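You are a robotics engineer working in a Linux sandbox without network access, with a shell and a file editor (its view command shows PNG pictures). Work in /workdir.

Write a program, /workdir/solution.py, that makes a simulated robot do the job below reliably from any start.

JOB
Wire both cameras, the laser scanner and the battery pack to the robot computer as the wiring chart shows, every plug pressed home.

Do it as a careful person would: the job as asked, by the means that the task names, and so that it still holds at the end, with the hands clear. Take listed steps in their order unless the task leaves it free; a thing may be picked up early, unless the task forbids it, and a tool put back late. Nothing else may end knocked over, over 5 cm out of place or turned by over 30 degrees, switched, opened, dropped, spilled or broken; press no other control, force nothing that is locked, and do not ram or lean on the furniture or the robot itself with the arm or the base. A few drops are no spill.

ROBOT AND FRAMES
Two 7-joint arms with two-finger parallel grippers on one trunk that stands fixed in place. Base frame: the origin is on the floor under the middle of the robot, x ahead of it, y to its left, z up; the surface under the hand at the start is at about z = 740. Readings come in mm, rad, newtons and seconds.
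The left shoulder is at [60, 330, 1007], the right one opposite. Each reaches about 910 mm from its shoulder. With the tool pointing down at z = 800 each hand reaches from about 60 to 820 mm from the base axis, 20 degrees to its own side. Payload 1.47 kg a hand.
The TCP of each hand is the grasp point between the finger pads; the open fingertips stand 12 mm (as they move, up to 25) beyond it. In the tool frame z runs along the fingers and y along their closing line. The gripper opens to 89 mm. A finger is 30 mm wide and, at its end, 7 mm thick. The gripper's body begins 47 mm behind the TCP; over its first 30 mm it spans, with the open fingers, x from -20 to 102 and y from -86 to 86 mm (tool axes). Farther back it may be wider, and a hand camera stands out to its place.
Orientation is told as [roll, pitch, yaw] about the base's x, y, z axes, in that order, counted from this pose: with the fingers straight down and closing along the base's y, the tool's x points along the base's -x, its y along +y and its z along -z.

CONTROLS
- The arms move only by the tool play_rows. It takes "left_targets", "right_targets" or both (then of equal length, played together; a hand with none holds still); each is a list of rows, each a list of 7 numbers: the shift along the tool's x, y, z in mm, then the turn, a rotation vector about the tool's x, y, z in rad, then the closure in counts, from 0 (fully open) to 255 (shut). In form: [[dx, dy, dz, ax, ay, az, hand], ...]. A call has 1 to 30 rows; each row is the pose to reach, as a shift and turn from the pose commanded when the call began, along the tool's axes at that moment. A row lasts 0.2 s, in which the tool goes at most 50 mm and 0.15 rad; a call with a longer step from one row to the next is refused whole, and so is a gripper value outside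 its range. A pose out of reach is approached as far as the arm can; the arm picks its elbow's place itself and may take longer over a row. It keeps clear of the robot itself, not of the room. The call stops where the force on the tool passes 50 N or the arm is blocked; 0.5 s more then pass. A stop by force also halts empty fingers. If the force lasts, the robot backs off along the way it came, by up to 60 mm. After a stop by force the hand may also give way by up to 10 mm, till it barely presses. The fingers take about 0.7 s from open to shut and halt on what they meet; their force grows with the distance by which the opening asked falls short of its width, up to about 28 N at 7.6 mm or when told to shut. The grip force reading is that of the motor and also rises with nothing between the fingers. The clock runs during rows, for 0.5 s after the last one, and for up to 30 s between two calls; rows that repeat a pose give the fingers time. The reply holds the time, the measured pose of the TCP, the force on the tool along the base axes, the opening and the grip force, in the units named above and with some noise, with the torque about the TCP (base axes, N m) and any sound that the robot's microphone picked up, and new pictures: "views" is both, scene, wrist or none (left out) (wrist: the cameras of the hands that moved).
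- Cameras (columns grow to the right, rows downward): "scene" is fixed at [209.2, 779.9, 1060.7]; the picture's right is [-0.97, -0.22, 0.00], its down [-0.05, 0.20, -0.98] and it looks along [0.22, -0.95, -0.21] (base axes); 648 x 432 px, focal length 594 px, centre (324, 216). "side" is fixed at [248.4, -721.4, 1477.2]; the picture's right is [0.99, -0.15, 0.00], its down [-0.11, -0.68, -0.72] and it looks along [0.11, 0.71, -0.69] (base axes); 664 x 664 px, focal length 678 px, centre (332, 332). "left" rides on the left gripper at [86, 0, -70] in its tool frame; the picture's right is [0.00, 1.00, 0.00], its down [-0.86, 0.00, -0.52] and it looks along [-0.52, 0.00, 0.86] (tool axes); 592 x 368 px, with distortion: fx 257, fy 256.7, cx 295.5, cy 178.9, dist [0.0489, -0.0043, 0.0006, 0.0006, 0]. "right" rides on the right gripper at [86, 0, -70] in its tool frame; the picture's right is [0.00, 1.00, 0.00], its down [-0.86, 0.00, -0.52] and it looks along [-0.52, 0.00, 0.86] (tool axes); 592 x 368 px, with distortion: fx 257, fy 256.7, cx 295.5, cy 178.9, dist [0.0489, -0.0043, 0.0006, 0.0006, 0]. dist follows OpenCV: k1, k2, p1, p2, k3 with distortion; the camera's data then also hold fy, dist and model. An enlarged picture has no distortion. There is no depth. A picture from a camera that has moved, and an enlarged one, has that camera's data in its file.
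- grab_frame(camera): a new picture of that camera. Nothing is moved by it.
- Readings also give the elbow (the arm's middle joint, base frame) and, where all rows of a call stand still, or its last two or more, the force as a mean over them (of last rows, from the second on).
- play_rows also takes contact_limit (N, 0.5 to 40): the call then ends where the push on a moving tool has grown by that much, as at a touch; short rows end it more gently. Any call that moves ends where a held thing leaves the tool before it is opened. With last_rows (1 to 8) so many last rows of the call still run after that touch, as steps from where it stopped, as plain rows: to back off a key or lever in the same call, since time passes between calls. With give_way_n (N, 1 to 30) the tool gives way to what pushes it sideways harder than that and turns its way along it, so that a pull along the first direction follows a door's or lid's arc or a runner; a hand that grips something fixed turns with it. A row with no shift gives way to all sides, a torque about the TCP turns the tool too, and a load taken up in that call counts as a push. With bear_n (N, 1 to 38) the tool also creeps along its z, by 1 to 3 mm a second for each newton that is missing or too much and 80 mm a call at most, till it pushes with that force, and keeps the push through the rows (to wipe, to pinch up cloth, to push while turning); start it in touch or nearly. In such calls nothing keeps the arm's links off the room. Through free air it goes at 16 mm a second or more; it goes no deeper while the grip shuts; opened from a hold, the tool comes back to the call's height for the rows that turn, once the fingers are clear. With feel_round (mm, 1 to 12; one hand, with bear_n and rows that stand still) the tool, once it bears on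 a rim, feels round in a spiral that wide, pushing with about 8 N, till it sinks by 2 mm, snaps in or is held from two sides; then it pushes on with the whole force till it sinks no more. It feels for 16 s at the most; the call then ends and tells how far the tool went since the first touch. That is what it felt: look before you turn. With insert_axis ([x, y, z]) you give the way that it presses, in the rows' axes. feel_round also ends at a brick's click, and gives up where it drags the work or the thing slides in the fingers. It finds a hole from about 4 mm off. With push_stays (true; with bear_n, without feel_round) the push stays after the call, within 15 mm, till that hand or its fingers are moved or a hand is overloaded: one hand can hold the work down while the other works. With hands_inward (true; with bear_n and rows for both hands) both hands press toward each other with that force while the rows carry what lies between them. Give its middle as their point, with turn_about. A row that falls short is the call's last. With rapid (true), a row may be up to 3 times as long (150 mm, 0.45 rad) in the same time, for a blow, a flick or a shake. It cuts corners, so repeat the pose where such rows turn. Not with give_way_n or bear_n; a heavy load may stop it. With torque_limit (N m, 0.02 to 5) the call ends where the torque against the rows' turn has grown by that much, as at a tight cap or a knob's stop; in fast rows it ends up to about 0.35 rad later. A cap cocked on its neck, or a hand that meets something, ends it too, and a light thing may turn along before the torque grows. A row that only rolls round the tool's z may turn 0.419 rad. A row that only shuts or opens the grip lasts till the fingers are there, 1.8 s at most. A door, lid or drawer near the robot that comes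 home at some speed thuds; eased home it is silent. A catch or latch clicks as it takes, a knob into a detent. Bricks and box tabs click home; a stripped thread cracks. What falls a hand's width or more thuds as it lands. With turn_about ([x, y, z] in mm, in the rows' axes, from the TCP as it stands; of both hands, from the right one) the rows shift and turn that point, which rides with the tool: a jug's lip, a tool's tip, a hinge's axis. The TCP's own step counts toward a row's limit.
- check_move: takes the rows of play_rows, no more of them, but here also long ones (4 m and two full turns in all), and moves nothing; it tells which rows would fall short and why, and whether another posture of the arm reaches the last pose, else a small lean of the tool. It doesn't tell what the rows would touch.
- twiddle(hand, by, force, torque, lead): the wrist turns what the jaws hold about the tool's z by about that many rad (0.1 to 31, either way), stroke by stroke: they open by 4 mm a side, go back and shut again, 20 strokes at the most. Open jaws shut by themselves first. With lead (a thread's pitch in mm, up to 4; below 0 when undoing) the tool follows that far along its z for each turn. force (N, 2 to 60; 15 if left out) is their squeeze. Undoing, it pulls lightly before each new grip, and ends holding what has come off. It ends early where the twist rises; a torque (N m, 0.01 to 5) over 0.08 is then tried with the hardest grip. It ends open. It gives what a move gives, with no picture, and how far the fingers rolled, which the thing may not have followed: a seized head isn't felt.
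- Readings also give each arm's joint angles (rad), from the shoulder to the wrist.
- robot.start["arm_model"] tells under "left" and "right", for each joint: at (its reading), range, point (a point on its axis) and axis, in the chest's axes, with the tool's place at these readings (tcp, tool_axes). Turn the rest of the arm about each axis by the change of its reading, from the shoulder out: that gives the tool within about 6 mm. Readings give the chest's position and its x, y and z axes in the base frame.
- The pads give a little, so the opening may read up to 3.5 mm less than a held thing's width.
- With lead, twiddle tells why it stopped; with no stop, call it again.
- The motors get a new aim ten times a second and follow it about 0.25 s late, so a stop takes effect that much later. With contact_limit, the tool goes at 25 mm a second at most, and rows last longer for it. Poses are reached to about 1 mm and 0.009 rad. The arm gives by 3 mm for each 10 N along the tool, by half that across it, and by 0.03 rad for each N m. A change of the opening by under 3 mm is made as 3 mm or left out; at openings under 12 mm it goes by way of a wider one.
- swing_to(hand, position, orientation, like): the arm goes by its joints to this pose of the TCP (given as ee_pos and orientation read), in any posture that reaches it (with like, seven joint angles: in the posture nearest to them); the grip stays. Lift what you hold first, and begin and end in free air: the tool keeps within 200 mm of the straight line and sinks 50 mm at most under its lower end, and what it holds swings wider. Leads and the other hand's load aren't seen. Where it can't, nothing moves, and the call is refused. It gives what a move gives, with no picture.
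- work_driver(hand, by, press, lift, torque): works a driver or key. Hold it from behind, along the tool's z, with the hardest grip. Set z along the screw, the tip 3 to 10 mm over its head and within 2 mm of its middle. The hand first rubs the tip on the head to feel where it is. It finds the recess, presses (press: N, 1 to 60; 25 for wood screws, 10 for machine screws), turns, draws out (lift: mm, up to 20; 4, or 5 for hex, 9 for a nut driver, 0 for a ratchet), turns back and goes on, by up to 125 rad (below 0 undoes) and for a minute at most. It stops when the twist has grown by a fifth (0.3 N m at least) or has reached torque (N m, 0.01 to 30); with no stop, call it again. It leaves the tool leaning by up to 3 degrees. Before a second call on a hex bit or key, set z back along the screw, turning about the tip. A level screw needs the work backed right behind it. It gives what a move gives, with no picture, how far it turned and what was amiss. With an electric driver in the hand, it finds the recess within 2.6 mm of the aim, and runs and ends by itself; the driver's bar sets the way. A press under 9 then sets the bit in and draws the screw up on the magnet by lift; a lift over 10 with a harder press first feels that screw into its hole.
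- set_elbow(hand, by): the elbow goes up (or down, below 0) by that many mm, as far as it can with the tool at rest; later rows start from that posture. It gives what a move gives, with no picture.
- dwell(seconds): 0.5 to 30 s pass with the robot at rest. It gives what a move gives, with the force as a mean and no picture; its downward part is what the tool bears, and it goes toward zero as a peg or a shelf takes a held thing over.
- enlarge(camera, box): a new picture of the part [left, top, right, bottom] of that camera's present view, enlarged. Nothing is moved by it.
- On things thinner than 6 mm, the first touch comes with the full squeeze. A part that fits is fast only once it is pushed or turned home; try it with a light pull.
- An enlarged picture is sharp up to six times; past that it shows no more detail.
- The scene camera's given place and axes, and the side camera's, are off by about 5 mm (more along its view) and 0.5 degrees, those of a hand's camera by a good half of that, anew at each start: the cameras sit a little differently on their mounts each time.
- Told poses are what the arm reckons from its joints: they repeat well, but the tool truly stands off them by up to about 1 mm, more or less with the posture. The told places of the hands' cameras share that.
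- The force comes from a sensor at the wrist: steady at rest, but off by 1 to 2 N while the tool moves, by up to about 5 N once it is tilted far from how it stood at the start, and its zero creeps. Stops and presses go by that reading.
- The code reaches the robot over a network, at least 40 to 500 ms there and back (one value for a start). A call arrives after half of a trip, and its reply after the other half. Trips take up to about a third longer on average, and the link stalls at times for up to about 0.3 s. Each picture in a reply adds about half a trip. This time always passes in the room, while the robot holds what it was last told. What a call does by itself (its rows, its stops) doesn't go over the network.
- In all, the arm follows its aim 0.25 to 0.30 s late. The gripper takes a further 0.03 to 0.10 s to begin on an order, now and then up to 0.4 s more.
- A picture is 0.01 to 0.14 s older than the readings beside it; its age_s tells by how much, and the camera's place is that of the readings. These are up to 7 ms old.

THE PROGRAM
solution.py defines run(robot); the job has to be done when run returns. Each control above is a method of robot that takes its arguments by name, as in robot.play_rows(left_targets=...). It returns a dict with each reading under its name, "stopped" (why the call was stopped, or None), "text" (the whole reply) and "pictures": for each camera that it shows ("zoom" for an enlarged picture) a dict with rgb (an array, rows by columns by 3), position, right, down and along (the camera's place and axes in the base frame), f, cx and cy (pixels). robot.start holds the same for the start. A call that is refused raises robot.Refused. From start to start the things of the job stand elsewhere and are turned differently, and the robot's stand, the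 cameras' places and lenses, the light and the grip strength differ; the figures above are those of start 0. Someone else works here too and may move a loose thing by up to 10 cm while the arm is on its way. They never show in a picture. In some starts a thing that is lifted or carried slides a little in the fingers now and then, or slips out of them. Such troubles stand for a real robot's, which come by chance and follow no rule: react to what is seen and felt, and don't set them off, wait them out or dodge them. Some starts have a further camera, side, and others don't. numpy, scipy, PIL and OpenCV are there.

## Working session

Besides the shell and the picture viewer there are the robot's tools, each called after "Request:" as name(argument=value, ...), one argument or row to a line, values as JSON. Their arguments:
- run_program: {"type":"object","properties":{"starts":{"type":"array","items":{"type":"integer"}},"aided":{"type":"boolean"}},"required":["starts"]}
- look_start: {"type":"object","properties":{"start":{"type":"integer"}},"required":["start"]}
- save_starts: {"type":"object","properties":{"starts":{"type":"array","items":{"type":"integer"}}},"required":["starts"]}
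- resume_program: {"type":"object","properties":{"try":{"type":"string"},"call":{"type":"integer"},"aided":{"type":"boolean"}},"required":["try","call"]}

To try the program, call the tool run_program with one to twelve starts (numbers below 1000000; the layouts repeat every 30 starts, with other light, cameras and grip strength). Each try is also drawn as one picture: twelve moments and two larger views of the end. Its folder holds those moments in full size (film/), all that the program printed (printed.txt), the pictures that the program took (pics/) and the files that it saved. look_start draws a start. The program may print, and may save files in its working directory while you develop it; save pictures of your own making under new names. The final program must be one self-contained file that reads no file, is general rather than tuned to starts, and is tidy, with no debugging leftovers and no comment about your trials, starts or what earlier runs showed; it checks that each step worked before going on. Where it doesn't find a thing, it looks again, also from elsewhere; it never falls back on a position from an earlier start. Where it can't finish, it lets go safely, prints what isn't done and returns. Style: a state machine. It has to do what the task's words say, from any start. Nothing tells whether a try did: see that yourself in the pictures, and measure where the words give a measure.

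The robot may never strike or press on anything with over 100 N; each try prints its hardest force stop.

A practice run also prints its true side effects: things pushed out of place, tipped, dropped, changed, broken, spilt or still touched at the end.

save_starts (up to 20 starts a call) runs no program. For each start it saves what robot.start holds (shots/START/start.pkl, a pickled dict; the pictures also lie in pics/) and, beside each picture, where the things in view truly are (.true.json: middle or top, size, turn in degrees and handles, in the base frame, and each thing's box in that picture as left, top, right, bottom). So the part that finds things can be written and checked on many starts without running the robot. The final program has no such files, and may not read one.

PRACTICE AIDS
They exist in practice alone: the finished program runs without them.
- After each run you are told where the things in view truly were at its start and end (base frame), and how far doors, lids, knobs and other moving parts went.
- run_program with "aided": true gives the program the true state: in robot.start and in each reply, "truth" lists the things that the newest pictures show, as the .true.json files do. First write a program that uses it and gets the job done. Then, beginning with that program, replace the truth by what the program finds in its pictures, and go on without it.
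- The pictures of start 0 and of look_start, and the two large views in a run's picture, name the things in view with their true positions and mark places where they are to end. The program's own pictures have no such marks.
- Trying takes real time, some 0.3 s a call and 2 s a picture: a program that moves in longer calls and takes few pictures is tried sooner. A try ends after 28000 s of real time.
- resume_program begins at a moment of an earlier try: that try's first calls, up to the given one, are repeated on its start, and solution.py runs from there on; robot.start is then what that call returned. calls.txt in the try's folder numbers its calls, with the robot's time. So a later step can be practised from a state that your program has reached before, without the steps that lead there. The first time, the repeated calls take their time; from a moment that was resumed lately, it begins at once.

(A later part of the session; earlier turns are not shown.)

View /workdir/runs/039_start138/film.png

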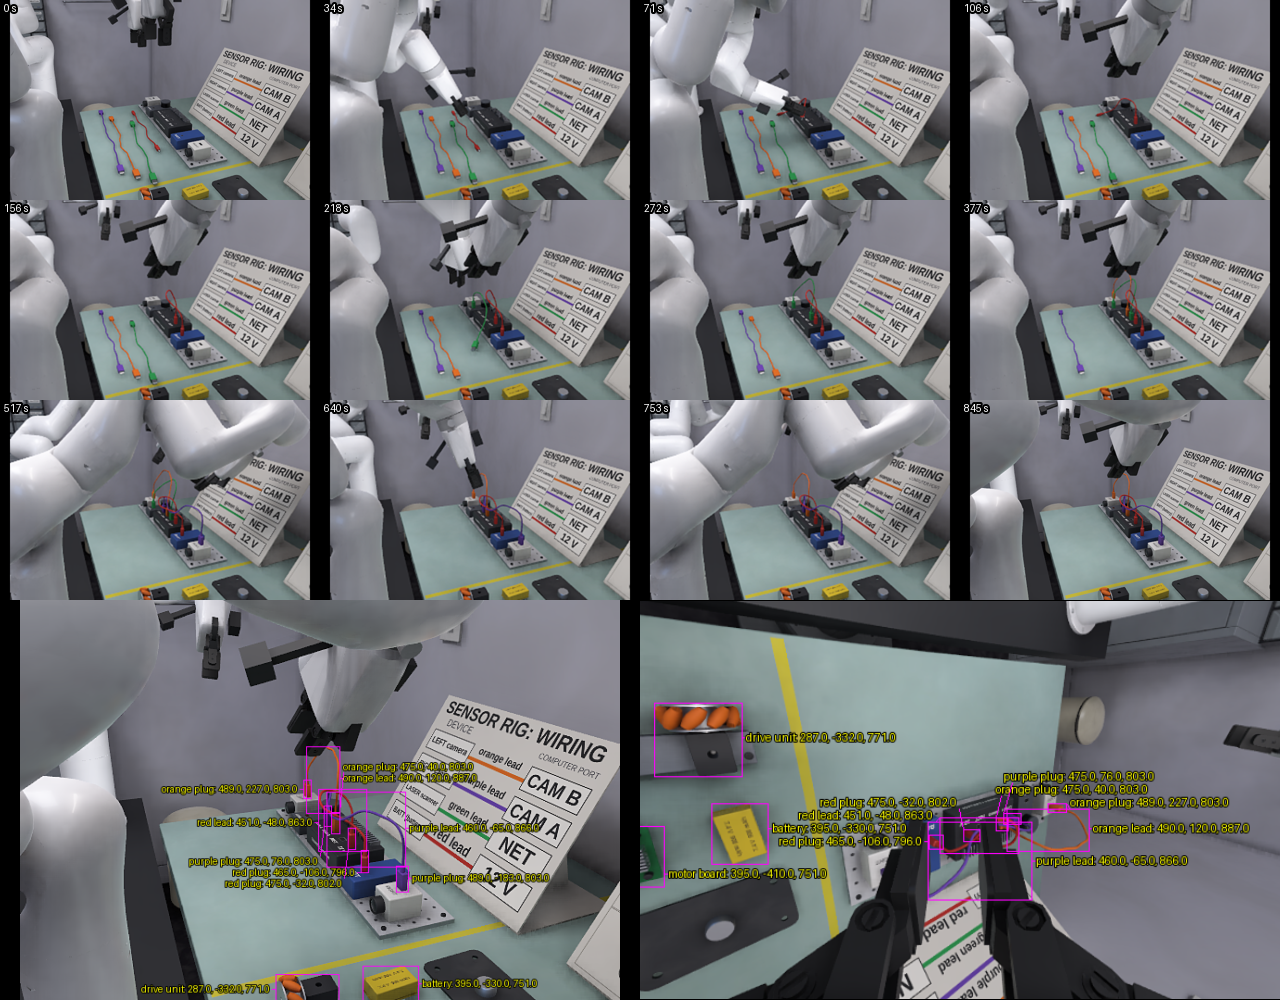

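```bash
cd /workdir && ls runs/039_start138 runs/039_start138/pics | head -40; ls runs/039_start138/pics | wc -l; head -c 1500 runs/039_start138/calls.txt; cat dev/seg.sh dev/show.sh dev/mk.sh
```

```text
runs/039_start138:
calls.txt
film
film.png
pics
printed.txt
solution.py

runs/039_start138/pics:
000_left.json
000_left.png
000_right.json
000_right.png
000_scene.json
000_scene.png
000_side.json
000_side.png
006_zoom.json
006_zoom.png
008_zoom.json
008_zoom.png
016_zoom.json
016_zoom.png
017_zoom.json
017_zoom.png
028_zoom.json
028_zoom.png
030_zoom.json
030_zoom.png
031_zoom.json
031_zoom.png
037_zoom.json
037_zoom.png
039_zoom.json
039_zoom.png
040_zoom.json
040_zoom.png
041_zoom.json
041_zoom.png
042_zoom.json
450
1 2.7 s play_rows
2 4.6 s swing_to
3 5.9 s play_rows
4 7.7 s swing_to
5 7.9 s enlarge
6 9.4 s dwell
7 9.6 s enlarge
8 11.7 s swing_to
9 13.4 s swing_to
10 15.0 s swing_to
11 16.7 s swing_to
12 17.9 s dwell
13 18.1 s enlarge
14 18.4 s enlarge
15 20.4 s swing_to
16 22.2 s swing_to
17 23.8 s swing_to
18 25.5 s swing_to
19 27.4 s swing_to
20 29.2 s swing_to
21 31.0 s swing_to
22 32.2 s dwell
23 32.4 s enlarge
24 33.7 s play_rows
25 33.9 s enlarge
26 34.3 s enlarge
27 36.4 s swing_to
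28 38.2 s swing_to
29 40.0 s swing_to
30 40.2 s enlarge
31 41.6 s dwell
32 41.8 s enlarge
33 42.3 s enlarge
34 42.6 s enlarge
35 42.9 s enlarge
36 43.3 s enlarge
37 48.4 s play_rows
38 50.2 s swing_to
39 52.0 s swing_to
40 53.5 s swing_to
41 55.2 s swing_to
42 57.3 s play_rows
43 57.5 s enlarge
44 59.6 s play_rows
45 61.6 s play_rows
46 63.3 s play_rows
47 65.5 s play_rows
48 65.7 s enlarge
49 67.6 s swing_to
50 69.3 s swing_to
51 71.2 s swing_to
52 73.0 s swing_to
53 74.6 s play_rows
54 74.8 s enlarge
55 76.1 s play_rows
56 76.3 s enlarge
57 77.8 s play_rows
58 79.1 s play_rows
59 80.9 s play_rows
60 82.2 s play_rows
61 83.6 s play_rows
62 85.0 s play_rows
63 86.3 s play_rows
64 87.7 s play_rows
65 89.0 s play_rows
66 90.2 s play_rows
67 91.3 s play_rows
68 94.7 s play_rows
69 96.5 s swing_to
70 98.4 s swing_to
71 100.2 s swing_to
72 100.4 s enlarge
73 101.7 s dwell
74 101.9 s enlarge
75 102.3 s enlarge
76 102.6 s enlarge
77 106.2 s play_rows
78 108.0 s swing_to
79 109.6 s swing_to
80 111.5 s play_roseg () 
{ 
    awk -v a=$2 -v b=$3 '/^    #[0-9]/{n=substr($1,2)+0} n>=a&&n<=b' runs/$1/log.txt | grep -v '# off' | sed 's/  */ /g; s/\[ /[/g; s/ \]/]/g' | cut -c1-${4:-200}
}
#!/bin/bash
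# show.sh run starts...
r=$1; shift
for s in "$@"; do echo "=== $s"; grep -v '^    #' /workdir/runs/${r}_start$s/log.txt | grep -v '^ held\|^ close\|^ sockets\|^/workdir\|^ entry' | sed 's/ cpu.*//; s/ p\[[^]]*\] lean.*//; s/  */ /g; s/\[ /[/g; s/ \]/]/g' | sed '/^ plug/s/ true-est\[[^]]*\]//; /^ standing/s/ true-est\[[^]]*\]//; s/ back_out / MISS /; s/ release SNAP/ SNAP/' | cut -c1-160; done
#!/bin/bash
cd /workdir; ./dev/build.sh dev/lib.py; ./dev/build.sh solution.py dev/dbg.py "$@" dev/guard.py; python dev/undef.py dev/lib.py; python dev/undef.py solution.py
```

```bash
cd /workdir && cat src/j_job.py | head -330
```

```text
# ---------------------------------------------------------------- the job

HITCHES_PER_LEAD = 14
PRESSES_PER_LEAD = 9
HOISTS_PER_LEAD = 2
MOST_STATES = 2500
CORD_GAP = 8.8
PAST_RIM = 3.3  # a tip that has sunk this far has found the hole
AT_LATCH = 5.7  # a plug no higher than this above its seat is well in the hole
SEATING_PUSH = 16.5
SEAT_TOLERANCE = 1.5

# Where the tip is set down to find the hole: toward the hand and across, from where the hole is seen.
PECKS = ((0, 0), (1.2, 0), (-1.2, 0), (0, 1.1), (0, -1.1),
         (0, 0), (2.4, 0), (-2.4, 0), (-1.2, -1.1), (1.2, 1.1),
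         (-1.2, 1.1), (1.2, -1.1), (-3.6, 0), (3.6, 0), (0, -2.2), (0, 2.2))

# How a lead is laid out, time after time: how far round from straight ahead of its socket, and how much longer.
FETCH_WAYS = ((0, 1), (0.7, 1.12), (-0.7, 1.12))


@dataclass
class Task:
    """One plug on its way into one socket; without a socket, a lead on its way to a better place."""
    lead: Lead
    socket: str
    plug: Pose
    hand: str
    plans: list
    leash: tuple            # a place, and how far from it the tool may go
    standing: bool = False  # whether the plug's tip is in the socket already
    outward: bool = False   # whether the lead is to be drawn out of the rig by it instead
    grasp: Grasp = None
    held: Pose = None       # the plug in the tool's frame
    entry: Entry = None
    hole: np.ndarray = None
    pecks: int = 0
    jams: int = 0

    def cost(self):
        """How awkward it is; the grasp itself counts twice."""
        return self.plans[0].cost + self.plans[0].option.cost


class Job:
    """The state machine: each state is a method that returns the next one, or None at the end."""

    def __init__(self, robot):
        self.hands = Hands(robot)
        self.rig = self.lead = self.task = None
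        self.views, self.plugs = [], {}  # the latest look over the bench, and the leads' loose plugs in it
        self.home, self.inspected, self.pinched = set(), False, {lead: [] for lead in LEADS}
        self.hitches, self.tries, self.presses, self.hoists, self.doubted = (Counter() for _ in range(5))

    def run(self):
        state = self.locate
        for _ in range(MOST_STATES):
            try:
                state = state()
            except Hitch as hitch:
                print(f"{state.__name__}: {hitch}")
                self.hitches[self.lead] += 1
                stuck = self.hitches[self.lead] > HITCHES_PER_LEAD + 3
                state = None if stuck or not self.rig else self.recover
            if state is None:
                break
        if self.task:
            self.let_go()
        missing = [name for name in SOCKETS if name not in self.home]
        print("Not done: no plug is home in " + ", ".join(missing) if missing else "All eight plugs are home.")

    # ---- looking

    def view(self, hand, points, margin):
        view = View(self.hands.enlarge(hand, points, margin), self.rig.mount_error(hand))
        tool = self.hands.pose(hand)
        view.covers = [hull(view, tool.apply(box))[1] for box in finger_boxes(self.hands.gap(hand))]
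        return view

    def both_views(self, points, margin):
        return [self.view(hand, points, margin) for hand in HANDS]

    def bench_views(self):
        return self.both_views(self.rig.origin + [[x, y, BENCH] for x in (-300, 60) for y in (-300, 290)], 0)

    def sight_sockets(self, hand, names, margin, reach):
        """Look at sockets, to know better where they are; returns the places of those seen."""
        picture = self.hands.enlarge(hand, [self.rig.socket(name) for name in names], margin)
        return self.rig.learn_sockets(picture, hand, [name for name in names if name not in self.home], reach)

    def standing_plug(self, lead, name, views):
        """The pose of the lead's plug if it stands in the named socket, else None."""
        socket = self.rig.socket(name)
        if not fills(views, lead, socket):
            return None
        return find_standing(self.both_views(socket + 20 * EZ, 36), lead, socket)

    def seen_empty(self, name):
        socket = self.rig.socket(name)
        return any(spot_socket(view, name, socket, 5) is not None for view in self.both_views(socket, 20))

    def seat_misses(self):
        """How far from their seats the plugs that snapped home are seen to stand, and which sockets look filled.

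        A height that all the plugs share is put down to the cameras.
        """
        views, offsets, filled = self.bench_views(), {}, set()
        for lead in LEADS:
            for name in self.home.intersection(lead.sockets):
                socket, plug = self.rig.socket(name), self.standing_plug(lead, name, views)
                if plug or self.seen_empty(name):
                    offsets[name] = plug.p - seated(lead, socket).p if plug else np.array([np.inf, np.inf, 0])
                if fills(views, lead, socket):
                    filled.add(name)
        level = np.median([0, 0] + [z for _, _, z in offsets.values()])
        return {name: np.hypot(max(z - level, 0), 0.35 * np.hypot(x, y)) for name, (x, y, z) in offsets.items()}, filled

    def loose_plugs(self, lead, views):
        """The poses of the lead's plugs that are not home, each with the socket that it stands in, if any."""
        found = [(self.standing_plug(lead, name, views), name) for name in self.free_sockets(lead)]
        found = [(plug, name) for plug, name in found if plug]
        known = [seated(lead, socket).p for socket in self.anchors(lead)] + [plug.p for plug, _ in found]
        for spot in thick_spots(views, lead, self.rig.origin, known):
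            if len(known) < 2 and all(np.linalg.norm(spot - place) > 20 for place in known):
                plug = find_plug(self.both_views(spot, 45), lead, spot)
                if plug and all(np.linalg.norm(plug.p - place) > 9 for place in known):
                    found.append((plug, None))
                    known.append(plug.p)
        return found

    def underpasses(self, leads):
        """For each pair of the leads: the places where close looks show the first to pass under the second."""
        under = {pair: [] for pair in itertools.permutations(leads, 2)}
        for patch in meetings(self.views, leads, self.rig.origin):
            for view in self.both_views(patch, 14):
                for pair in under:
                    under[pair] += underpass(view, *pair, patch[0])
        return {(lead, other): places for (lead, other), places in under.items()
                if 3 * len(places) > len(under[other, lead])}

    def measure_hold(self):
        """See how the plug sits in the fingers."""
        task, hands = self.task, self.hands
        self.check_grip()
        view = self.view(task.hand, (hands.pose(task.hand) * task.held).apply([[-24, 0, 0], task.lead.nose]), 8)
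        tool = hands.pose(task.hand)
        pose, shares = fit_held(view, task.lead, tool * task.held, tool, hands.gap(task.hand))
        if shares[0] < 0.3:
            raise Hitch(f"the {task.lead.name} plug is not seen in the hand")
        task.held = tool.inverse() * pose

    def check_grip(self):
        if self.hands.gap(self.task.hand) < 8:
            raise Hitch(f"the {self.lead.name} plug is not in the hand")

    def check_hold(self):
        self.measure_hold()
        if pad_touch(self.lead, self.task.held)[0] < 14:
            raise Hitch(f"the fingers have too little of the {self.lead.name} plug")

    # ---- planning

    def free_sockets(self, lead):
        return [name for name in lead.sockets if name not in self.home]

    def anchors(self, lead):
        return [self.rig.socket(name) for name in lead.sockets if name in self.home]

    def anchor(self):
        """The place in front of which this lead's loose plug lies best."""
        return (self.anchors(self.lead) or [self.rig.socket(self.lead.port)])[0]

    def leash(self, cord=np.inf):
        """A place, and how far from it the tool may go with this lead's plug or with so much of its cord."""
        for anchor in self.anchors(self.lead):
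            return anchor + 38 * EZ, min(cord, 0.8 * self.lead.length) + 30
        return self.rig.origin, np.inf

    def ground(self, views=(), apart_from=None):
        """The height map, with the plugs that are home, and the other loose leads as the views show them."""
        ground = Ground(self.rig.origin if self.rig else WORK_MIDDLE, self.home - {apart_from})
        for view in views:
            ground.add_cords(view, [lead for lead in LEADS if lead is not self.lead and self.free_sockets(lead)])
        return ground

    def plan_task(self):
        """The next of this lead's loose plugs and how to take it; None if there is no way."""
        lead, plugs, ground = self.lead, self.plugs[self.lead], self.ground(self.views)
        pairs = [(0, plug, name, True) for plug, name in plugs if name]
        if not pairs:
            pairs = [(trailing_cost(lead, plug, [other for other, _ in plugs if other is not plug], name, self.rig),
                      plug, name, False) for plug, _ in plugs for name in self.free_sockets(lead)]
        best, task = np.inf, None
        for cost, plug, name, standing in sorted(pairs, key=lambda pair: pair[0]):
            likely = laid_flat(lead, plug) or plug
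            options = grasps(lead, likely, ground) if cost + 4 < best else []
            options = fit_for(lead, likely, options, self.rig.socket(name), ground)
            for hand in HANDS:
                planner = Planner(self.hands, hand, ground)
                varied = [replace(g, cost=g.cost + 3 * self.tries[name, hand, g.style[0]]) for g in options]
                plans = planner.plans(varied) if standing else planner.grasp_plans(varied, self.leash())
                if plans and cost + plans[0].cost < best:
                    best, task = cost + plans[0].cost, Task(lead, name, plug, hand, plans, self.leash(), standing)
        return task

    def fetches(self, spot, radius, anchor, reach, heading, leash):
        """For each hand that can: the task of laying a spot of this lead so far from an anchor and that way."""
        ground = self.ground(self.views)
        options = pinches(self.lead, spot, radius, anchor, reach, heading, ground)
        found = {hand: Planner(self.hands, hand, ground).grasp_plans(options, leash) for hand in HANDS}
        return [Task(self.lead, None, spot, hand, plans, leash) for hand, plans in found.items() if plans]

    def plan_fetch(self, views):
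        """How to take this lead to a better place, by a new spot and each time another way; None if it cannot be."""
        lead, anchor = self.lead, self.anchor()
        if any(name for _, name in self.plugs[lead]):
            return None
        plugs = [unrolled(lead, laid_flat(lead, plug) or plug) for plug, _ in self.plugs[lead]]
        spots = [(plug.shifted(-back * plug.R[:, 0]), radius, natural_reach(lead) - back)
                 for plug in plugs for back, radius in ((0, lead.half[2]), (18, THICK))]
        spots += [(spot, CORD_RADIUS, np.clip(np.linalg.norm(spot.p - anchor), 110, natural_reach(lead)))
                  for spot in cord_spots(views, lead, self.rig.origin, anchor)
                  if np.linalg.norm(spot.p - anchor) > 70 and all(np.linalg.norm(spot.p - p.p) > 30 for p in plugs)]
        tasks, (aside, stretch) = [], FETCH_WAYS[len(self.pinched[lead]) % len(FETCH_WAYS)]
        for spot, radius, reach in spots:
            fresh = all(np.linalg.norm(spot.p - tried) > 9 for tried in self.pinched[lead])
            if fresh and all(task.cost() > 24 for task in tasks):
                leash = self.leash(max(np.linalg.norm(spot.p - anchor), reach) + 20 if radius < THICK else np.inf)
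                tasks += self.fetches(spot, radius, anchor, stretch * reach, np.pi + aside, leash)
        return min(tasks, key=Task.cost, default=None)

    def plan_untwist(self, under):
        """How to part two leads that are wound round each other; None if there are none or there is no way.

        One of them has an end that lies on top and has crossed toward the rig.  It is laid back toward the robot.
        """
        tasks = []
        for self.lead, other in under:
            grid, (trace,) = bench_traces(self.views, [other], self.rig.origin)
            if (other, self.lead) in under and trace.any():
                pivot, crossing = np.median(under[self.lead, other], 0), np.median(under[other, self.lead], 0)
                for plug, _ in self.loose_plugs(self.lead, self.views):
                    end, beside = plug.p - pivot, min(grid[trace], key=lambda place: np.linalg.norm(place - plug.p))
                    if (plug.p - crossing) @ (crossing - pivot) > 0 and np.cross(end, beside - pivot)[2] * end[1] > 0:
                        heading = np.arctan2(end[1], end[0]) + np.copysign(0.7, end[1])
                        tasks += self.fetches(unrolled(self.lead, plug), self.lead.half[2], pivot,
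                                              np.linalg.norm(end), heading, self.leash())
        return min(tasks, key=Task.cost, default=None)

    def plan_hoist(self):
        """How to take a plug of this lead, home or not, to draw the whole lead out by it; None if there is no way."""
        lead, tasks = self.lead, []
        ends = [(self.standing_plug(lead, name, self.views) or seated(lead, self.rig.socket(name)), name)
                for name in self.home.intersection(lead.sockets)]
        for plug, name in ends or self.plugs[lead]:
            ground = self.ground(self.views, apart_from=name)
            options = [Hoist(**vars(grasp)) for grasp in grasps(lead, laid_flat(lead, plug) or plug, ground)[:12]]
            found = {hand: Planner(self.hands, hand, ground).plans(options) for hand in HANDS}
            tasks += [Task(lead, name or lead.port, plug, hand, plans, (plug.p, np.inf), outward=True)
                      for hand, plans in found.items() if plans]
        return min(tasks, key=Task.cost, default=None)

    def astray(self):
        """Whether a loose plug of this lead is not seen in front of the rig, so that its cord may be caught there."""
        in_front = [plug for plug, name in self.plugs[self.lead] if name or plug.p[0] < self.rig.origin[0] - 20]
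        return len(in_front) < len(self.free_sockets(self.lead))

    def burden(self):
        """How awkward the planned task is, the more so the more often it has been tried."""
        return self.task.cost() + 12 * sum(self.tries.values()) if self.task else np.inf

    def too_awkward(self):
        """Whether the lead had better be laid out anew before a plug of it is taken."""
        return self.burden() > 26 + 5 * self.hitches[self.lead]

    # ---- moving

    def follow(self, hand, plans):
        """Swing the arm by the first of the plans that the robot accepts; returns that plan's option."""
        if not plans:
            raise Hitch(f"the {hand} arm finds no way")
        plan = next((plan for plan in plans[:4] if self.hands.swing(hand, plan.postures[0])), None)
        for joints in plan.postures[1:] if plan else plans[0].postures:
            if not self.hands.swing(hand, joints):
                self.hands.trace(hand, joints)
        return (plan or plans[0]).option

    def go(self, hand, options, leash=None):
        """Swing the arm to the first place of the option that it reaches best."""
        return self.follow(hand, Planner(self.hands, hand, self.ground()).plans(options, leash, 2 * WORST_TOLL))

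    def watch(self, *hands):
        for hand in hands:
            stand = watch_stand(self.rig.origin, hand)
            if np.linalg.norm(self.hands.pose(hand).p - stand.tool.p) > 25:
                self.go(hand, [stand])

    def look_aside(self):
        for hand in HANDS:
            self.go(hand, search_stands(self.rig.origin, hand))

    def aim(self, height):
        """The tool's pose that holds the plug so far above its seat."""
        task = self.task
        return seated(task.lead, task.hole + height * EZ, task.entry.heading) * task.held.inverse()

    def next_peck(self):
        """The offset from the hole at which to try next."""
        task, away = self.task, self.task.entry.away()
        task.pecks += 1
        if task.pecks > len(PECKS):
            raise Hitch(f"the {task.lead.name} plug does not go into {task.socket}")
        return np.array(PECKS[task.pecks - 1]) @ [away, np.cross(EZ, away)]

    def height(self):
        """How far the plug in the hand stands above its seat."""
        task = self.task
        return (self.hands.pose(task.hand) * task.held).p[2] - seated(task.lead, task.hole).p[2]

    def in_hole(self):
        task = self.task
        off = (self.hands.pose(task.hand) * task.held).apply(task.lead.nose) - task.hole
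        return np.hypot(*off[:2]) < 6 and self.height() < AT_LATCH

    def pushes(self):
        """Push down step by step; yields the force against the push till there is a snap, then seats the plug firmly.

        The hand gives way to the side and to a twist, either of which would jam the plug.
        It aims a little toward its shoulder, away from which the arm yields.
```

```bash
cd /workdir && cat src/j_job.py | sed -n 330,720p
```

```text
        It aims a little toward its shoulder, away from which the arm yields.
        """
        hands, hand, held = self.hands, self.task.hand, self.task.held
        at_rest, start = hands.load(hand), hands.aims[hand]
        inward = 0.75 * unit((hands.arms[hand].points[0] - start.p) * [1, 1, 0])
        hands.slide(hand, start.shifted(-2.5 * EZ), start.shifted(inward - 6 * EZ), stride=2)
        for _ in range(24):
            push, torque = hands.load(hand) - at_rest
            if hands.readings["stopped"] or "snap" in hands.sounds and push[2] > SEATING_PUSH:
                return
            if "snap" not in hands.sounds:
                yield push[2]
            plug = hands.aims[hand] * held
            twist = torque[2] - np.cross(plug.p - hands.aims[hand].p, push)[2] / 1000
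            step = np.clip(inward + 0.4 * push * [1, 1, 0], -2, 2) - 2.5 * EZ
            plug = Pose(plug.p + step, turn(np.clip(0.2 * twist, -0.03, 0.03) * EZ) @ plug.R)
            hands.slide(hand, plug * held.inverse(), stride=2)

    def lift_from_socket(self):
        task, hands = self.task, self.hands
        pose = hands.pose(task.hand)
        if task.entry and np.linalg.norm(pose.p - task.entry.tool.p) < 40:
            hands.move(task.hand, *(Pose(place, pose.R) for place in task.entry.path()[1::-1]), stride=10)

    def let_go(self):
        self.hands.open_to(self.task.hand, max(self.hands.gap(self.task.hand) + 4, PINCH_GAP))

    # ---- states

    def locate(self):
        """Find the rig; if the first pictures do not show it, look from other places."""
        origin = find_rig(self.hands.lenses.values())
        for shift in ([0, 0, 0], [-60, 70, 0], [60, -70, 0]):
            if origin is None:
                for hand in HANDS:
                    self.go(hand, [watch_stand(WORK_MIDDLE + shift, hand, 100)])
                pictures = [self.hands.enlarge(hand, WORK_MIDDLE + BENCH * EZ, 220) for hand in HANDS]
                origin = find_rig([View(picture) for picture in pictures])
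        if origin is None:
            raise Hitch("the rig is not in sight")
        self.rig = Rig(origin)
        return self.calibrate

    def calibrate(self):
        """Look at the sockets and at the fingertips, which tells how the cameras really sit."""
        hands, rig = self.hands, self.rig
        for hand in HANDS:
            hands.open_to(hand, SHOW_GAP)
            self.watch(hand)
        for hand in HANDS:
            self.sight_sockets(hand, SOCKETS, 30, 15)
        for hand in HANDS:
            self.go(hand, [Stand(looking(rig.origin + [x, SIDE[hand] * y, 960], rig.origin + [-70, 0, BENCH], -EX))
                           for x in (-110, -70) for y in (-30, 20, 70)])
            for _ in range(4):
                picture = hands.enlarge(hand, hands.pose(hand).apply(SHOWN_CORNERS), 12)
                if rig.learn_fingers(picture, hand, hands.pose(hand), SHOWN_CORNERS):
                    break
                hands.move(hand, hands.pose(hand).shifted([-12, 9 * SIDE[hand], 0]))
            self.sight_sockets(hand, [lead.port for lead in LEADS], 20, 9)
            self.watch(hand)
        return self.choose

    def choose(self):
        """Look over the bench and settle on the next plug: a lead begun comes first, then one on top."""
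        self.lead = self.task = None
        loose = [lead for lead in LEADS if self.free_sockets(lead)
                 and self.hitches[lead] < HITCHES_PER_LEAD and self.presses[lead] < PRESSES_PER_LEAD]
        if "pop" in self.hands.sounds or not (loose or self.inspected):
            return self.inspect
        if not loose:
            return None
        self.views, self.inspected = self.bench_views(), False
        ranks = {lead: (2 * self.hitches[lead] // HITCHES_PER_LEAD, not self.presses[lead]) for lead in loose}
        leads = [lead for lead in loose if ranks[lead] == min(ranks.values())]
        under = self.underpasses(leads)
        covers = {lead: sum(lower is lead for lower, _ in under) for lead in leads}
        self.task = self.plan_untwist(under) if min(covers.values()) else None
        if self.task:
            self.lead = self.task.lead
            self.hitches[self.lead] += 1
            return self.fetch
        tasks, leads = [], [lead for lead in leads if covers[lead] == min(covers.values())]
        for self.lead in leads:
            if all(task.cost() > 14 for task in tasks):
                self.plugs[self.lead] = self.loose_plugs(self.lead, self.views)
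                tasks += filter(None, [self.plan_task()])
        self.task = min(tasks, key=Task.cost, default=None)
        self.lead = self.task.lead if self.task else leads[0]
        return self.search if self.too_awkward() or self.hitches[self.lead] and self.astray() else self.approach

    def inspect(self):
        """See that the plugs which snapped home are home still; where in doubt, also from elsewhere.

        After a pop, one of them is not.  One that has been pressed anew is judged less strictly.
        """
        misses, filled = self.seat_misses()
        if any(misses.get(name, np.inf) > 0.8 * SEAT_TOLERANCE for name in self.home):
            self.look_aside()
            more, more_filled = self.seat_misses()
            self.watch(*HANDS)
            misses |= {name: (miss + misses.get(name, miss)) / 2 for name, miss in more.items()}
            filled |= more_filled
        doubts = {name: misses.get(name, 0.9 * SEAT_TOLERANCE if name in filled else np.inf) - 0.7 * self.doubted[name]
                  for name in self.home}
        limit = min(max(doubts.values(), default=0), SEAT_TOLERANCE) if "pop" in self.hands.sounds else SEAT_TOLERANCE
        self.doubted.update(name for name, doubt in doubts.items() if limit <= doubt < 2 * SEAT_TOLERANCE)
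        self.home = {name for name, doubt in doubts.items() if doubt < limit}
        self.hands.sounds.discard("pop")
        self.inspected = True
        return self.choose

    def search(self):
        """Look at a lead from other places; if it has gone astray or is hard to take, plan to lay it out better."""
        lead = self.lead
        self.look_aside()
        views = self.bench_views()
        self.plugs[lead] = max(self.loose_plugs(lead, views), self.plugs[lead], key=len)
        self.watch(*HANDS)
        may_hoist = self.hoists[lead] < HOISTS_PER_LEAD
        self.task = self.plan_hoist() if may_hoist and (self.astray() or self.hitches[lead] > 4) else None
        if not self.task:
            self.task = self.plan_task()
            fetch = self.too_awkward() and self.plan_fetch(views + self.views)
            self.task = fetch if fetch and fetch.cost() < self.burden() else self.task
        self.hitches[lead] += 1
        if not self.task:
            raise Hitch(f"the {lead.name} lead cannot be taken anywhere")
        return self.approach if self.task.socket else self.fetch

    def fetch(self):
        """Pinch a lead that lies badly and lift it."""
        task, hands = self.task, self.hands
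        self.pinched[task.lead].append(task.plug.p)
        task.grasp = grasp = self.follow(task.hand, task.plans)
        hands.open_to(task.hand, grasp.gap)
        hands.move(task.hand, grasp.tool.shifted(32 * grasp.back), grasp.tool.shifted(12 * grasp.back))
        hands.slide(task.hand, grasp.tool, stride=3, contact_limit=5)
        hands.shut(task.hand)
        if hands.gap(task.hand) < 1.5:
            raise Hitch(f"the fingers did not shut on the {task.lead.name} lead")
        hands.slide(task.hand, Pose(grasp.path()[3], grasp.tool.R), stride=12, contact_limit=7)
        return self.lay_down

    def approach(self):
        """Bring the hand close over the plug and look at it once more."""
        task, hands = self.task, self.hands
        lead, hand = task.lead, task.hand
        hands.open_to(hand, task.plans[0].option.gap)
        planned = self.follow(hand, task.plans)
        self.tries[task.socket, hand, planned.style[0]] += 1
        hands.move(hand, Pose(planned.path()[1], planned.tool.R))
        close = self.view(hand, task.plug.p, 36)
        plug, shares = fit_near(close, lead, task.plug)
        if shares[0] < 0.6:
            raise Hitch(f"the {lead.name} plug is no longer where it was")

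        def change(grasp):
            return angle_between(grasp.tool.R, planned.tool.R)

        ground = self.ground([close], apart_from=task.socket)
        options = [g for g in grasps(lead, plug, ground) if change(g) < 0.5 and g.cost < planned.cost + 7]
        if not options:
            raise Hitch(f"there is no room to take the {lead.name} plug from here")
        task.plug, task.grasp = plug, min(options, key=lambda grasp: grasp.cost + (change(grasp) / 0.1) ** 2)
        return self.take

    def take(self):
        """Lower the fingers round the plug, shut them and lift it, unless it stands in its socket."""
        task, hands = self.task, self.hands
        lead, hand, grasp = task.lead, task.hand, task.grasp
        hands.sounds.discard("snap")
        hands.move(hand, grasp.tool.shifted(28 * grasp.back), grasp.tool.shifted(14 * grasp.back))
        if hands.slide(hand, grasp.tool, stride=3, contact_limit=6) > 3.5:
            raise Hitch(f"the fingers met something over the {lead.name} plug")
        task.held, task.hole = squared(lead, hands.pose(hand).inverse() * task.plug), self.rig.socket(task.socket)
        hands.shut(hand)
        self.check_grip()
        if task.outward:
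            return self.hoist
        if task.standing:
            task.entry = Entry(np.arctan2(task.plug.R[0, 1], -task.plug.R[1, 1]), hands.pose(hand), 0)
            return self.press if task.plug.R[2, 0] < -0.99 else self.back_out
        hands.move(hand, grasp.tool.shifted(10 * EZ), Pose(grasp.path()[3], grasp.tool.R), stride=16)
        self.check_hold()
        return self.carry

    def carry(self):
        """Turn the plug nose down, bring it over its socket and look at that, if need be from higher up."""
        task = self.task
        self.lift_from_socket()
        task.entry = self.go(task.hand, entries(task.lead, task.held, task.hole, self.ground()), task.leash)
        for height in (45, 68):
            self.hands.move(task.hand, self.aim(height))
            seen = self.sight_sockets(task.hand, [task.socket], 20, 9)
            if seen:
                break
        task.hole = np.array([*seen.get(task.socket, task.hole)[:2], self.rig.socket(task.socket)[2]])
        return self.align

    def align(self):
        """Bring the plug near its socket and see how it sits in the hand now."""
        task, hands = self.task, self.hands
        hands.move(task.hand, self.aim(task.lead.depth + 16))
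        self.check_hold()
        if angle_between(self.aim(0).R, hands.pose(task.hand).R) > 0.45:
            self.next_peck()
            return self.carry
        hands.move(task.hand, self.aim(task.lead.depth + 10), stride=5)
        return self.probe

    def probe(self):
        """Set the plug's tip just over the next place where the hole may be."""
        task = self.task
        self.hands.move(task.hand, self.aim(task.lead.depth + 2.5).shifted(self.next_peck()), stride=4)
        return self.press

    def press(self):
        """Push the plug down till it snaps home, stands on the rim, jams or slips in the fingers.

        A jammed plug is eased and pressed again while the fingers have room to follow it.
        """
        task, hands = self.task, self.hands
        heights, on_rim = [], task.lead.depth - PAST_RIM
        for force in self.pushes():
            self.check_grip()
            heights.append(self.height())
            stalled = heights[-1] > AT_LATCH and force > 10 + 2 * (heights[0] - heights[-1])
            if stalled and heights[-1] > on_rim:
                return self.back_out
            if stalled or force > 22 + 2 * min(task.jams, 2) or heights[-1] < 2:
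                break
        if "snap" in hands.sounds:
            self.home.add(task.socket)
            return self.release
        hands.slide(task.hand, hands.pose(task.hand))
        self.measure_hold()
        task.jams += 1
        room = lowest_corner(hands.pose(task.hand))[2] - task.hole[2]
        if "snap" in hands.sounds or task.jams % 3 and 2 < self.height() < min(on_rim, room):
            return self.press
        return self.push_home if self.in_hole() else self.back_out

    def push_home(self):
        """Push a stiff plug home with the fingertips on the back of its body, either side of the cord."""
        task, hands = self.task, self.hands
        tool = hands.pose(task.hand)
        plug = tool * task.held
        hands.open_to(task.hand, hands.gap(task.hand) + 5)
        hands.move(task.hand, tool.shifted(plug.p + (task.lead.half[0] + 3) * EZ - lowest_corner(tool)), stride=7)
        hands.open_to(task.hand, CORD_GAP)
        task.held = hands.pose(task.hand).inverse() * plug.shifted(3 * EZ)
        firm = any(force > 34 or self.height() < -3 for force in self.pushes())
        if "snap" in hands.sounds or firm and abs(self.height()) < 2.5:
            self.home.add(task.socket)
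        return self.release

    def back_out(self):
        """Lift a plug that stands on the rim or askew; now and then it is lined up anew."""
        task, hands = self.task, self.hands
        rise = max(task.lead.depth + 2.5 - self.height(), 2.5)
        heard_before = set(hands.sounds)
        hands.move(task.hand, hands.pose(task.hand).shifted(rise * EZ), stride=5)
        hands.sounds = heard_before
        return self.align if task.pecks % 5 == 0 or rise > 5.5 else self.probe

    def release(self):
        """Let go of the plug in its socket and draw the hand away."""
        task, hands = self.task, self.hands
        gap = span(task.lead, task.held.R, EY) + 5
        task.held, task.entry.tool = None, hands.pose(task.hand)
        self.presses[task.lead] += 1
        self.tries.clear()
        hands.slide(task.hand, task.entry.tool)
        hands.open_to(task.hand, gap)
        aside, above = (Pose(place, task.entry.tool.R) for place in task.entry.path()[3:])
        hands.move(task.hand, aside, above, stride=14)
        if task.socket not in self.home:
            raise Hitch(f"the {task.lead.name} plug did not snap home in {task.socket}")
        self.watch(task.hand)
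        return self.choose

    def hoist(self):
        """Lift a plug, out of its socket if need be, till the whole lead hangs free; at a snag, try to one side."""
        task, hands = self.task, self.hands
        tool = hands.pose(task.hand)
        out, away, *_, top = (Pose(place, tool.R) for place in hoisting(tool))
        self.home.discard(task.socket)
        self.hoists[task.lead] += 1
        self.hitches[task.lead], self.pinched[task.lead] = 0, []
        hands.slide(task.hand, out, stride=3)
        hands.sounds.discard("pop")
        hands.slide(task.hand, away, stride=12, contact_limit=12)
        for aside in (0, 90, -90):
            if hands.slide(task.hand, top.shifted(aside * EY), contact_limit=10) < 40:
                break
            hands.slide(task.hand, hands.pose(task.hand).shifted(-30 * EZ))
        self.measure_hold()
        task.socket, task.grasp.onward = None, spreads(task.lead, task.held, self.ground(self.views))
        return self.lay_down

    def lay_down(self):
        """Put what is in the hand on the bench where it is easy to take; failing that, back where it was."""
        task, hands = self.task, self.hands
        held, options, task.held = task.held, task.grasp.onward, None
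        self.tries.clear()
        self.lift_from_socket()
        if task.socket:
            options = rests(task.lead, held, self.anchor(), natural_reach(task.lead), self.ground(self.views))
        rest = self.go(task.hand, [*options, Rest(task.grasp.tool.shifted(2 * EZ), 60)], task.leash)
        hands.move(task.hand, rest.tool.shifted(25 * EZ))
        hands.slide(task.hand, rest.tool, stride=5, contact_limit=5)
        return self.withdraw

    def recover(self):
        """After a hitch: leave a plug that is in its socket there, and lay down one that is not."""
        task = self.task
        if not (task and task.held and self.hands.gap(task.hand) > 8):
            return self.withdraw
        return self.release if task.entry and self.in_hole() else self.lay_down

    def withdraw(self):
        """Let go, lift the hands clear and go back to look over the bench."""
        if self.task:
            self.let_go()
        for hand in HANDS:
            pose = self.hands.pose(hand)
            if pose.p[2] < TRAVEL_LEVEL + 60:
                back = pose.shifted(10 * EZ - (110 if pose.R[0, 2] > 0.6 else 30) * pose.R[:, 2])
                self.hands.slide(hand, back, back.shifted(max(TRAVEL_LEVEL + 30 - back.p[2], 20) * EZ))
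            self.watch(hand)
        return self.choose


def run(robot):
    Job(robot).run()
```

```bash
cd /workdir && awk '{printf "%s:%s:%s ", $1, $2, substr($4,1,2)}' runs/039_start138/calls.txt | fold -w 220 | tail -n +14; echo; ls runs/039_start138/film; cat runs/039_start138/pics/042_zoom.json | head -c 600
```

```text
:324.8:dw 236:325.0:en 237:325.4:en 238:325.7:en 239:328.8:pl 240:330.5:sw 241:332.2:sw 242:334.4:pl 243:334.6:en 244:336.4:pl 245:338.3:pl 246:339.9:pl 247:342.1:pl 248:342.2:en 249:344.2:sw 250:346.1:sw 251:347.7:pl 25
2:347.9:en 253:349.2:pl 254:349.4:en 255:350.9:pl 256:352.3:pl 257:354.1:pl 258:355.4:pl 259:356.8:pl 260:358.1:pl 261:359.5:pl 262:360.9:pl 263:362.2:pl 264:363.6:pl 265:364.9:pl 266:366.1:pl 267:367.2:pl 268:370.6:pl 2
69:373.4:sw 270:375.2:sw 271:377.0:sw 272:377.2:en 273:378.6:dw 274:378.8:en 275:379.2:en 276:379.5:en 277:379.9:en 278:380.2:en 279:386.1:pl 280:387.9:sw 281:389.9:sw 282:392.1:pl 283:392.3:en 284:394.0:pl 285:396.0:pl 
286:397.7:pl 287:399.9:pl 288:400.1:en 289:401.9:sw 290:403.7:sw 291:405.5:sw 292:407.0:pl 293:407.2:en 294:408.5:pl 295:408.7:en 296:410.2:pl 297:411.6:pl 298:413.3:pl 299:414.7:pl 300:416.1:pl 301:417.4:pl 302:418.8:pl
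 303:420.1:pl 304:421.5:pl 305:422.9:pl 306:424.0:pl 307:425.2:pl 308:428.5:pl 309:430.4:sw 310:432.1:sw 311:433.9:sw 312:434.1:en 313:435.4:dw 314:435.6:en 315:436.0:en 316:436.4:en 317:439.5:pl 318:441.3:sw 319:443.1:s
w 320:445.0:sw 321:446.8:sw 322:448.8:sw 323:450.8:sw 324:452.7:sw 325:454.8:pl 326:455.0:en 327:456.8:pl 328:458.8:pl 329:460.8:pl 330:462.9:pl 331:463.1:en 332:465.1:sw 333:467.1:sw 334:468.7:pl 335:468.9:en 336:470.2:
pl 337:470.4:en 338:471.9:pl 339:473.2:pl 340:475.0:pl 341:476.4:pl 342:477.7:pl 343:479.1:pl 344:480.5:pl 345:481.9:pl 346:483.2:pl 347:484.4:pl 348:485.6:pl 349:489.1:pl 350:490.9:sw 351:493.0:sw 352:495.0:sw 353:497.0
:sw 354:497.2:en 355:498.5:dw 356:498.7:en 357:499.0:en 358:499.4:en 359:499.8:en 360:500.1:en 361:500.6:en 362:500.9:en 363:501.2:en 364:501.6:en 365:501.9:en 366:502.2:en 367:502.6:en 368:502.9:en 369:503.3:en 370:503.
6:en 371:504.0:en 372:504.4:en 373:506.4:sw 374:508.1:sw 375:510.2:sw 376:512.0:sw 377:513.2:dw 378:513.4:en 379:513.7:en 380:514.0:en 381:514.4:en 382:514.8:en 383:515.1:en 384:515.5:en 385:515.8:en 386:516.1:en 387:516
.5:en 388:516.8:en 389:517.1:en 390:517.5:en 391:517.8:en 392:518.2:en 393:518.5:en 394:518.9:en 395:519.2:en 396:521.1:sw 397:523.0:sw 398:525.0:sw 399:526.8:sw 400:528.0:dw 401:528.2:en 402:528.5:en 403:530.5:sw 404:53
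2.4:sw 405:534.5:sw 406:536.4:sw 407:537.6:dw 408:537.8:en 409:538.1:en 410:540.2:sw 411:541.9:sw 412:543.9:sw 413:545.7:sw 414:546.9:dw 415:547.1:en 416:547.4:en 417:549.6:pl 418:551.9:sw 419:553.7:sw 420:555.6:pl 421:5
55.9:en 422:558.0:pl 423:560.0:pl 424:561.6:pl 425:563.7:pl 426:567.1:pl 427:576.5:pl 428:577.9:pl 429:580.5:pl 430:581.8:pl 431:585.2:pl 432:586.8:pl 433:587.0:en 434:589.3:sw 435:591.1:sw 436:595.7:pl 437:597.6:pl 438:
598.8:pl 439:601.5:pl 440:603.2:sw 441:605.0:sw 442:605.2:en 443:606.5:dw 444:606.8:en 445:607.1:en 446:607.4:en 447:607.8:en 448:608.1:en 449:608.5:en 450:608.9:en 451:609.3:en 452:609.6:en 453:610.0:en 454:610.3:en 455
:610.7:en 456:611.0:en 457:611.4:en 458:611.7:en 459:613.9:sw 460:615.7:sw 461:617.8:sw 462:619.6:sw 463:620.8:dw 464:621.0:en 465:621.3:en 466:621.6:en 467:621.9:en 468:622.3:en 469:622.6:en 470:623.1:en 471:623.4:en 47
2:623.8:en 473:624.0:en 474:624.4:en 475:624.7:en 476:625.1:en 477:625.4:en 478:625.8:en 479:626.1:en 480:628.2:sw 481:630.0:sw 482:631.8:sw 483:633.6:sw 484:634.8:dw 485:635.0:en 486:635.4:en 487:635.8:en 488:636.1:en 4
89:638.4:pl 490:640.4:sw 491:642.0:sw 492:643.9:pl 493:644.1:en 494:646.2:pl 495:648.2:pl 496:649.8:pl 497:651.5:pl 498:652.7:pl 499:652.9:en 500:654.2:pl 501:656.1:pl 502:657.5:pl 503:659.2:pl 504:660.6:pl 505:662.0:pl 
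506:663.3:pl 507:664.7:pl 508:666.0:pl 509:667.4:pl 510:668.8:pl 511:670.1:pl 512:671.5:pl 513:672.9:pl 514:674.0:pl 515:677.4:pl 516:678.9:sw 517:680.9:sw 518:681.1:en 519:682.4:dw 520:682.6:en 521:684.7:sw 522:686.6:sw
 523:688.7:sw 524:690.6:sw 525:691.8:dw 526:692.0:en 527:692.3:en 528:694.3:sw 529:696.0:sw 530:697.9:sw 531:699.7:sw 532:701.5:dw 533:701.7:en 534:702.0:en 535:704.2:sw 536:705.9:sw 537:707.9:sw 538:709.7:sw 539:710.9:d
w 540:711.1:en 541:711.4:en 542:713.5:sw 543:715.4:sw 544:717.2:sw 545:719.0:sw 546:720.9:dw 547:721.1:en 548:721.5:en 549:723.6:sw 550:725.5:sw 551:727.6:sw 552:729.4:sw 553:730.6:dw 554:730.8:en 555:731.1:en 556:733.1:
sw 557:734.9:sw 558:736.8:sw 559:738.6:sw 560:740.6:dw 561:740.8:en 562:741.1:en 563:743.1:sw 564:744.9:sw 565:746.7:sw 566:748.7:sw 567:749.9:dw 568:750.1:en 569:750.4:en 570:752.5:sw 571:754.2:sw 572:756.2:sw 573:758.0
:sw 574:759.9:dw 575:760.1:en 576:760.4:en 577:762.6:sw 578:764.3:sw 579:766.4:sw 580:768.2:sw 581:769.4:dw 582:769.6:en 583:769.9:en 584:771.9:sw 585:773.7:sw 586:775.6:sw 587:777.4:sw 588:779.4:dw 589:779.6:en 590:779.
9:en 591:782.1:sw 592:783.8:sw 593:785.8:sw 594:787.6:sw 595:788.8:dw 596:789.0:en 597:789.4:en 598:791.5:sw 599:793.3:sw 600:795.3:sw 601:797.1:sw 602:799.0:dw 603:799.2:en 604:799.6:en 605:801.6:sw 606:803.3:sw 607:805
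.3:sw 608:807.2:sw 609:808.5:dw 610:808.6:en 611:809.0:en 612:811.0:sw 613:812.8:sw 614:814.8:sw 615:816.6:sw 616:818.5:dw 617:818.7:en 618:819.0:en 619:819.3:en 620:819.7:en 621:820.1:en 622:820.4:en 623:820.9:en 624:82
1.2:en 625:821.5:en 626:821.8:en 627:822.2:en 628:822.6:en 629:822.9:en 630:823.2:en 631:823.6:en 632:823.9:en 633:826.0:sw 634:827.7:sw 635:829.8:sw 636:831.7:sw 637:832.9:dw 638:833.1:en 639:833.4:en 640:833.8:en 641:8
34.1:en 642:834.5:en 643:834.8:en 644:835.3:en 645:835.6:en 646:836.0:en 647:836.3:en 648:836.7:en 649:837.0:en 650:837.4:en 651:837.7:en 652:839.6:sw 653:841.3:sw 654:843.2:sw 655:845.1:sw 
00_0s.png
01_34s.png
02_71s.png
03_106s.png
04_156s.png
05_218s.png
06_272s.png
07_377s.png
08_517s.png
09_640s.png
10_753s.png
11_845s.png
{"position": [245.7, 361.9, 1129.0], "right": [-0.0019, 0.783, -0.622], "down": [0.9392, 0.215, 0.2676], "along": [0.3433, -0.5837, -0.7358], "f": 1562.2, "cx": 594.8, "cy": 364.9, "age_s": 0.025}
```

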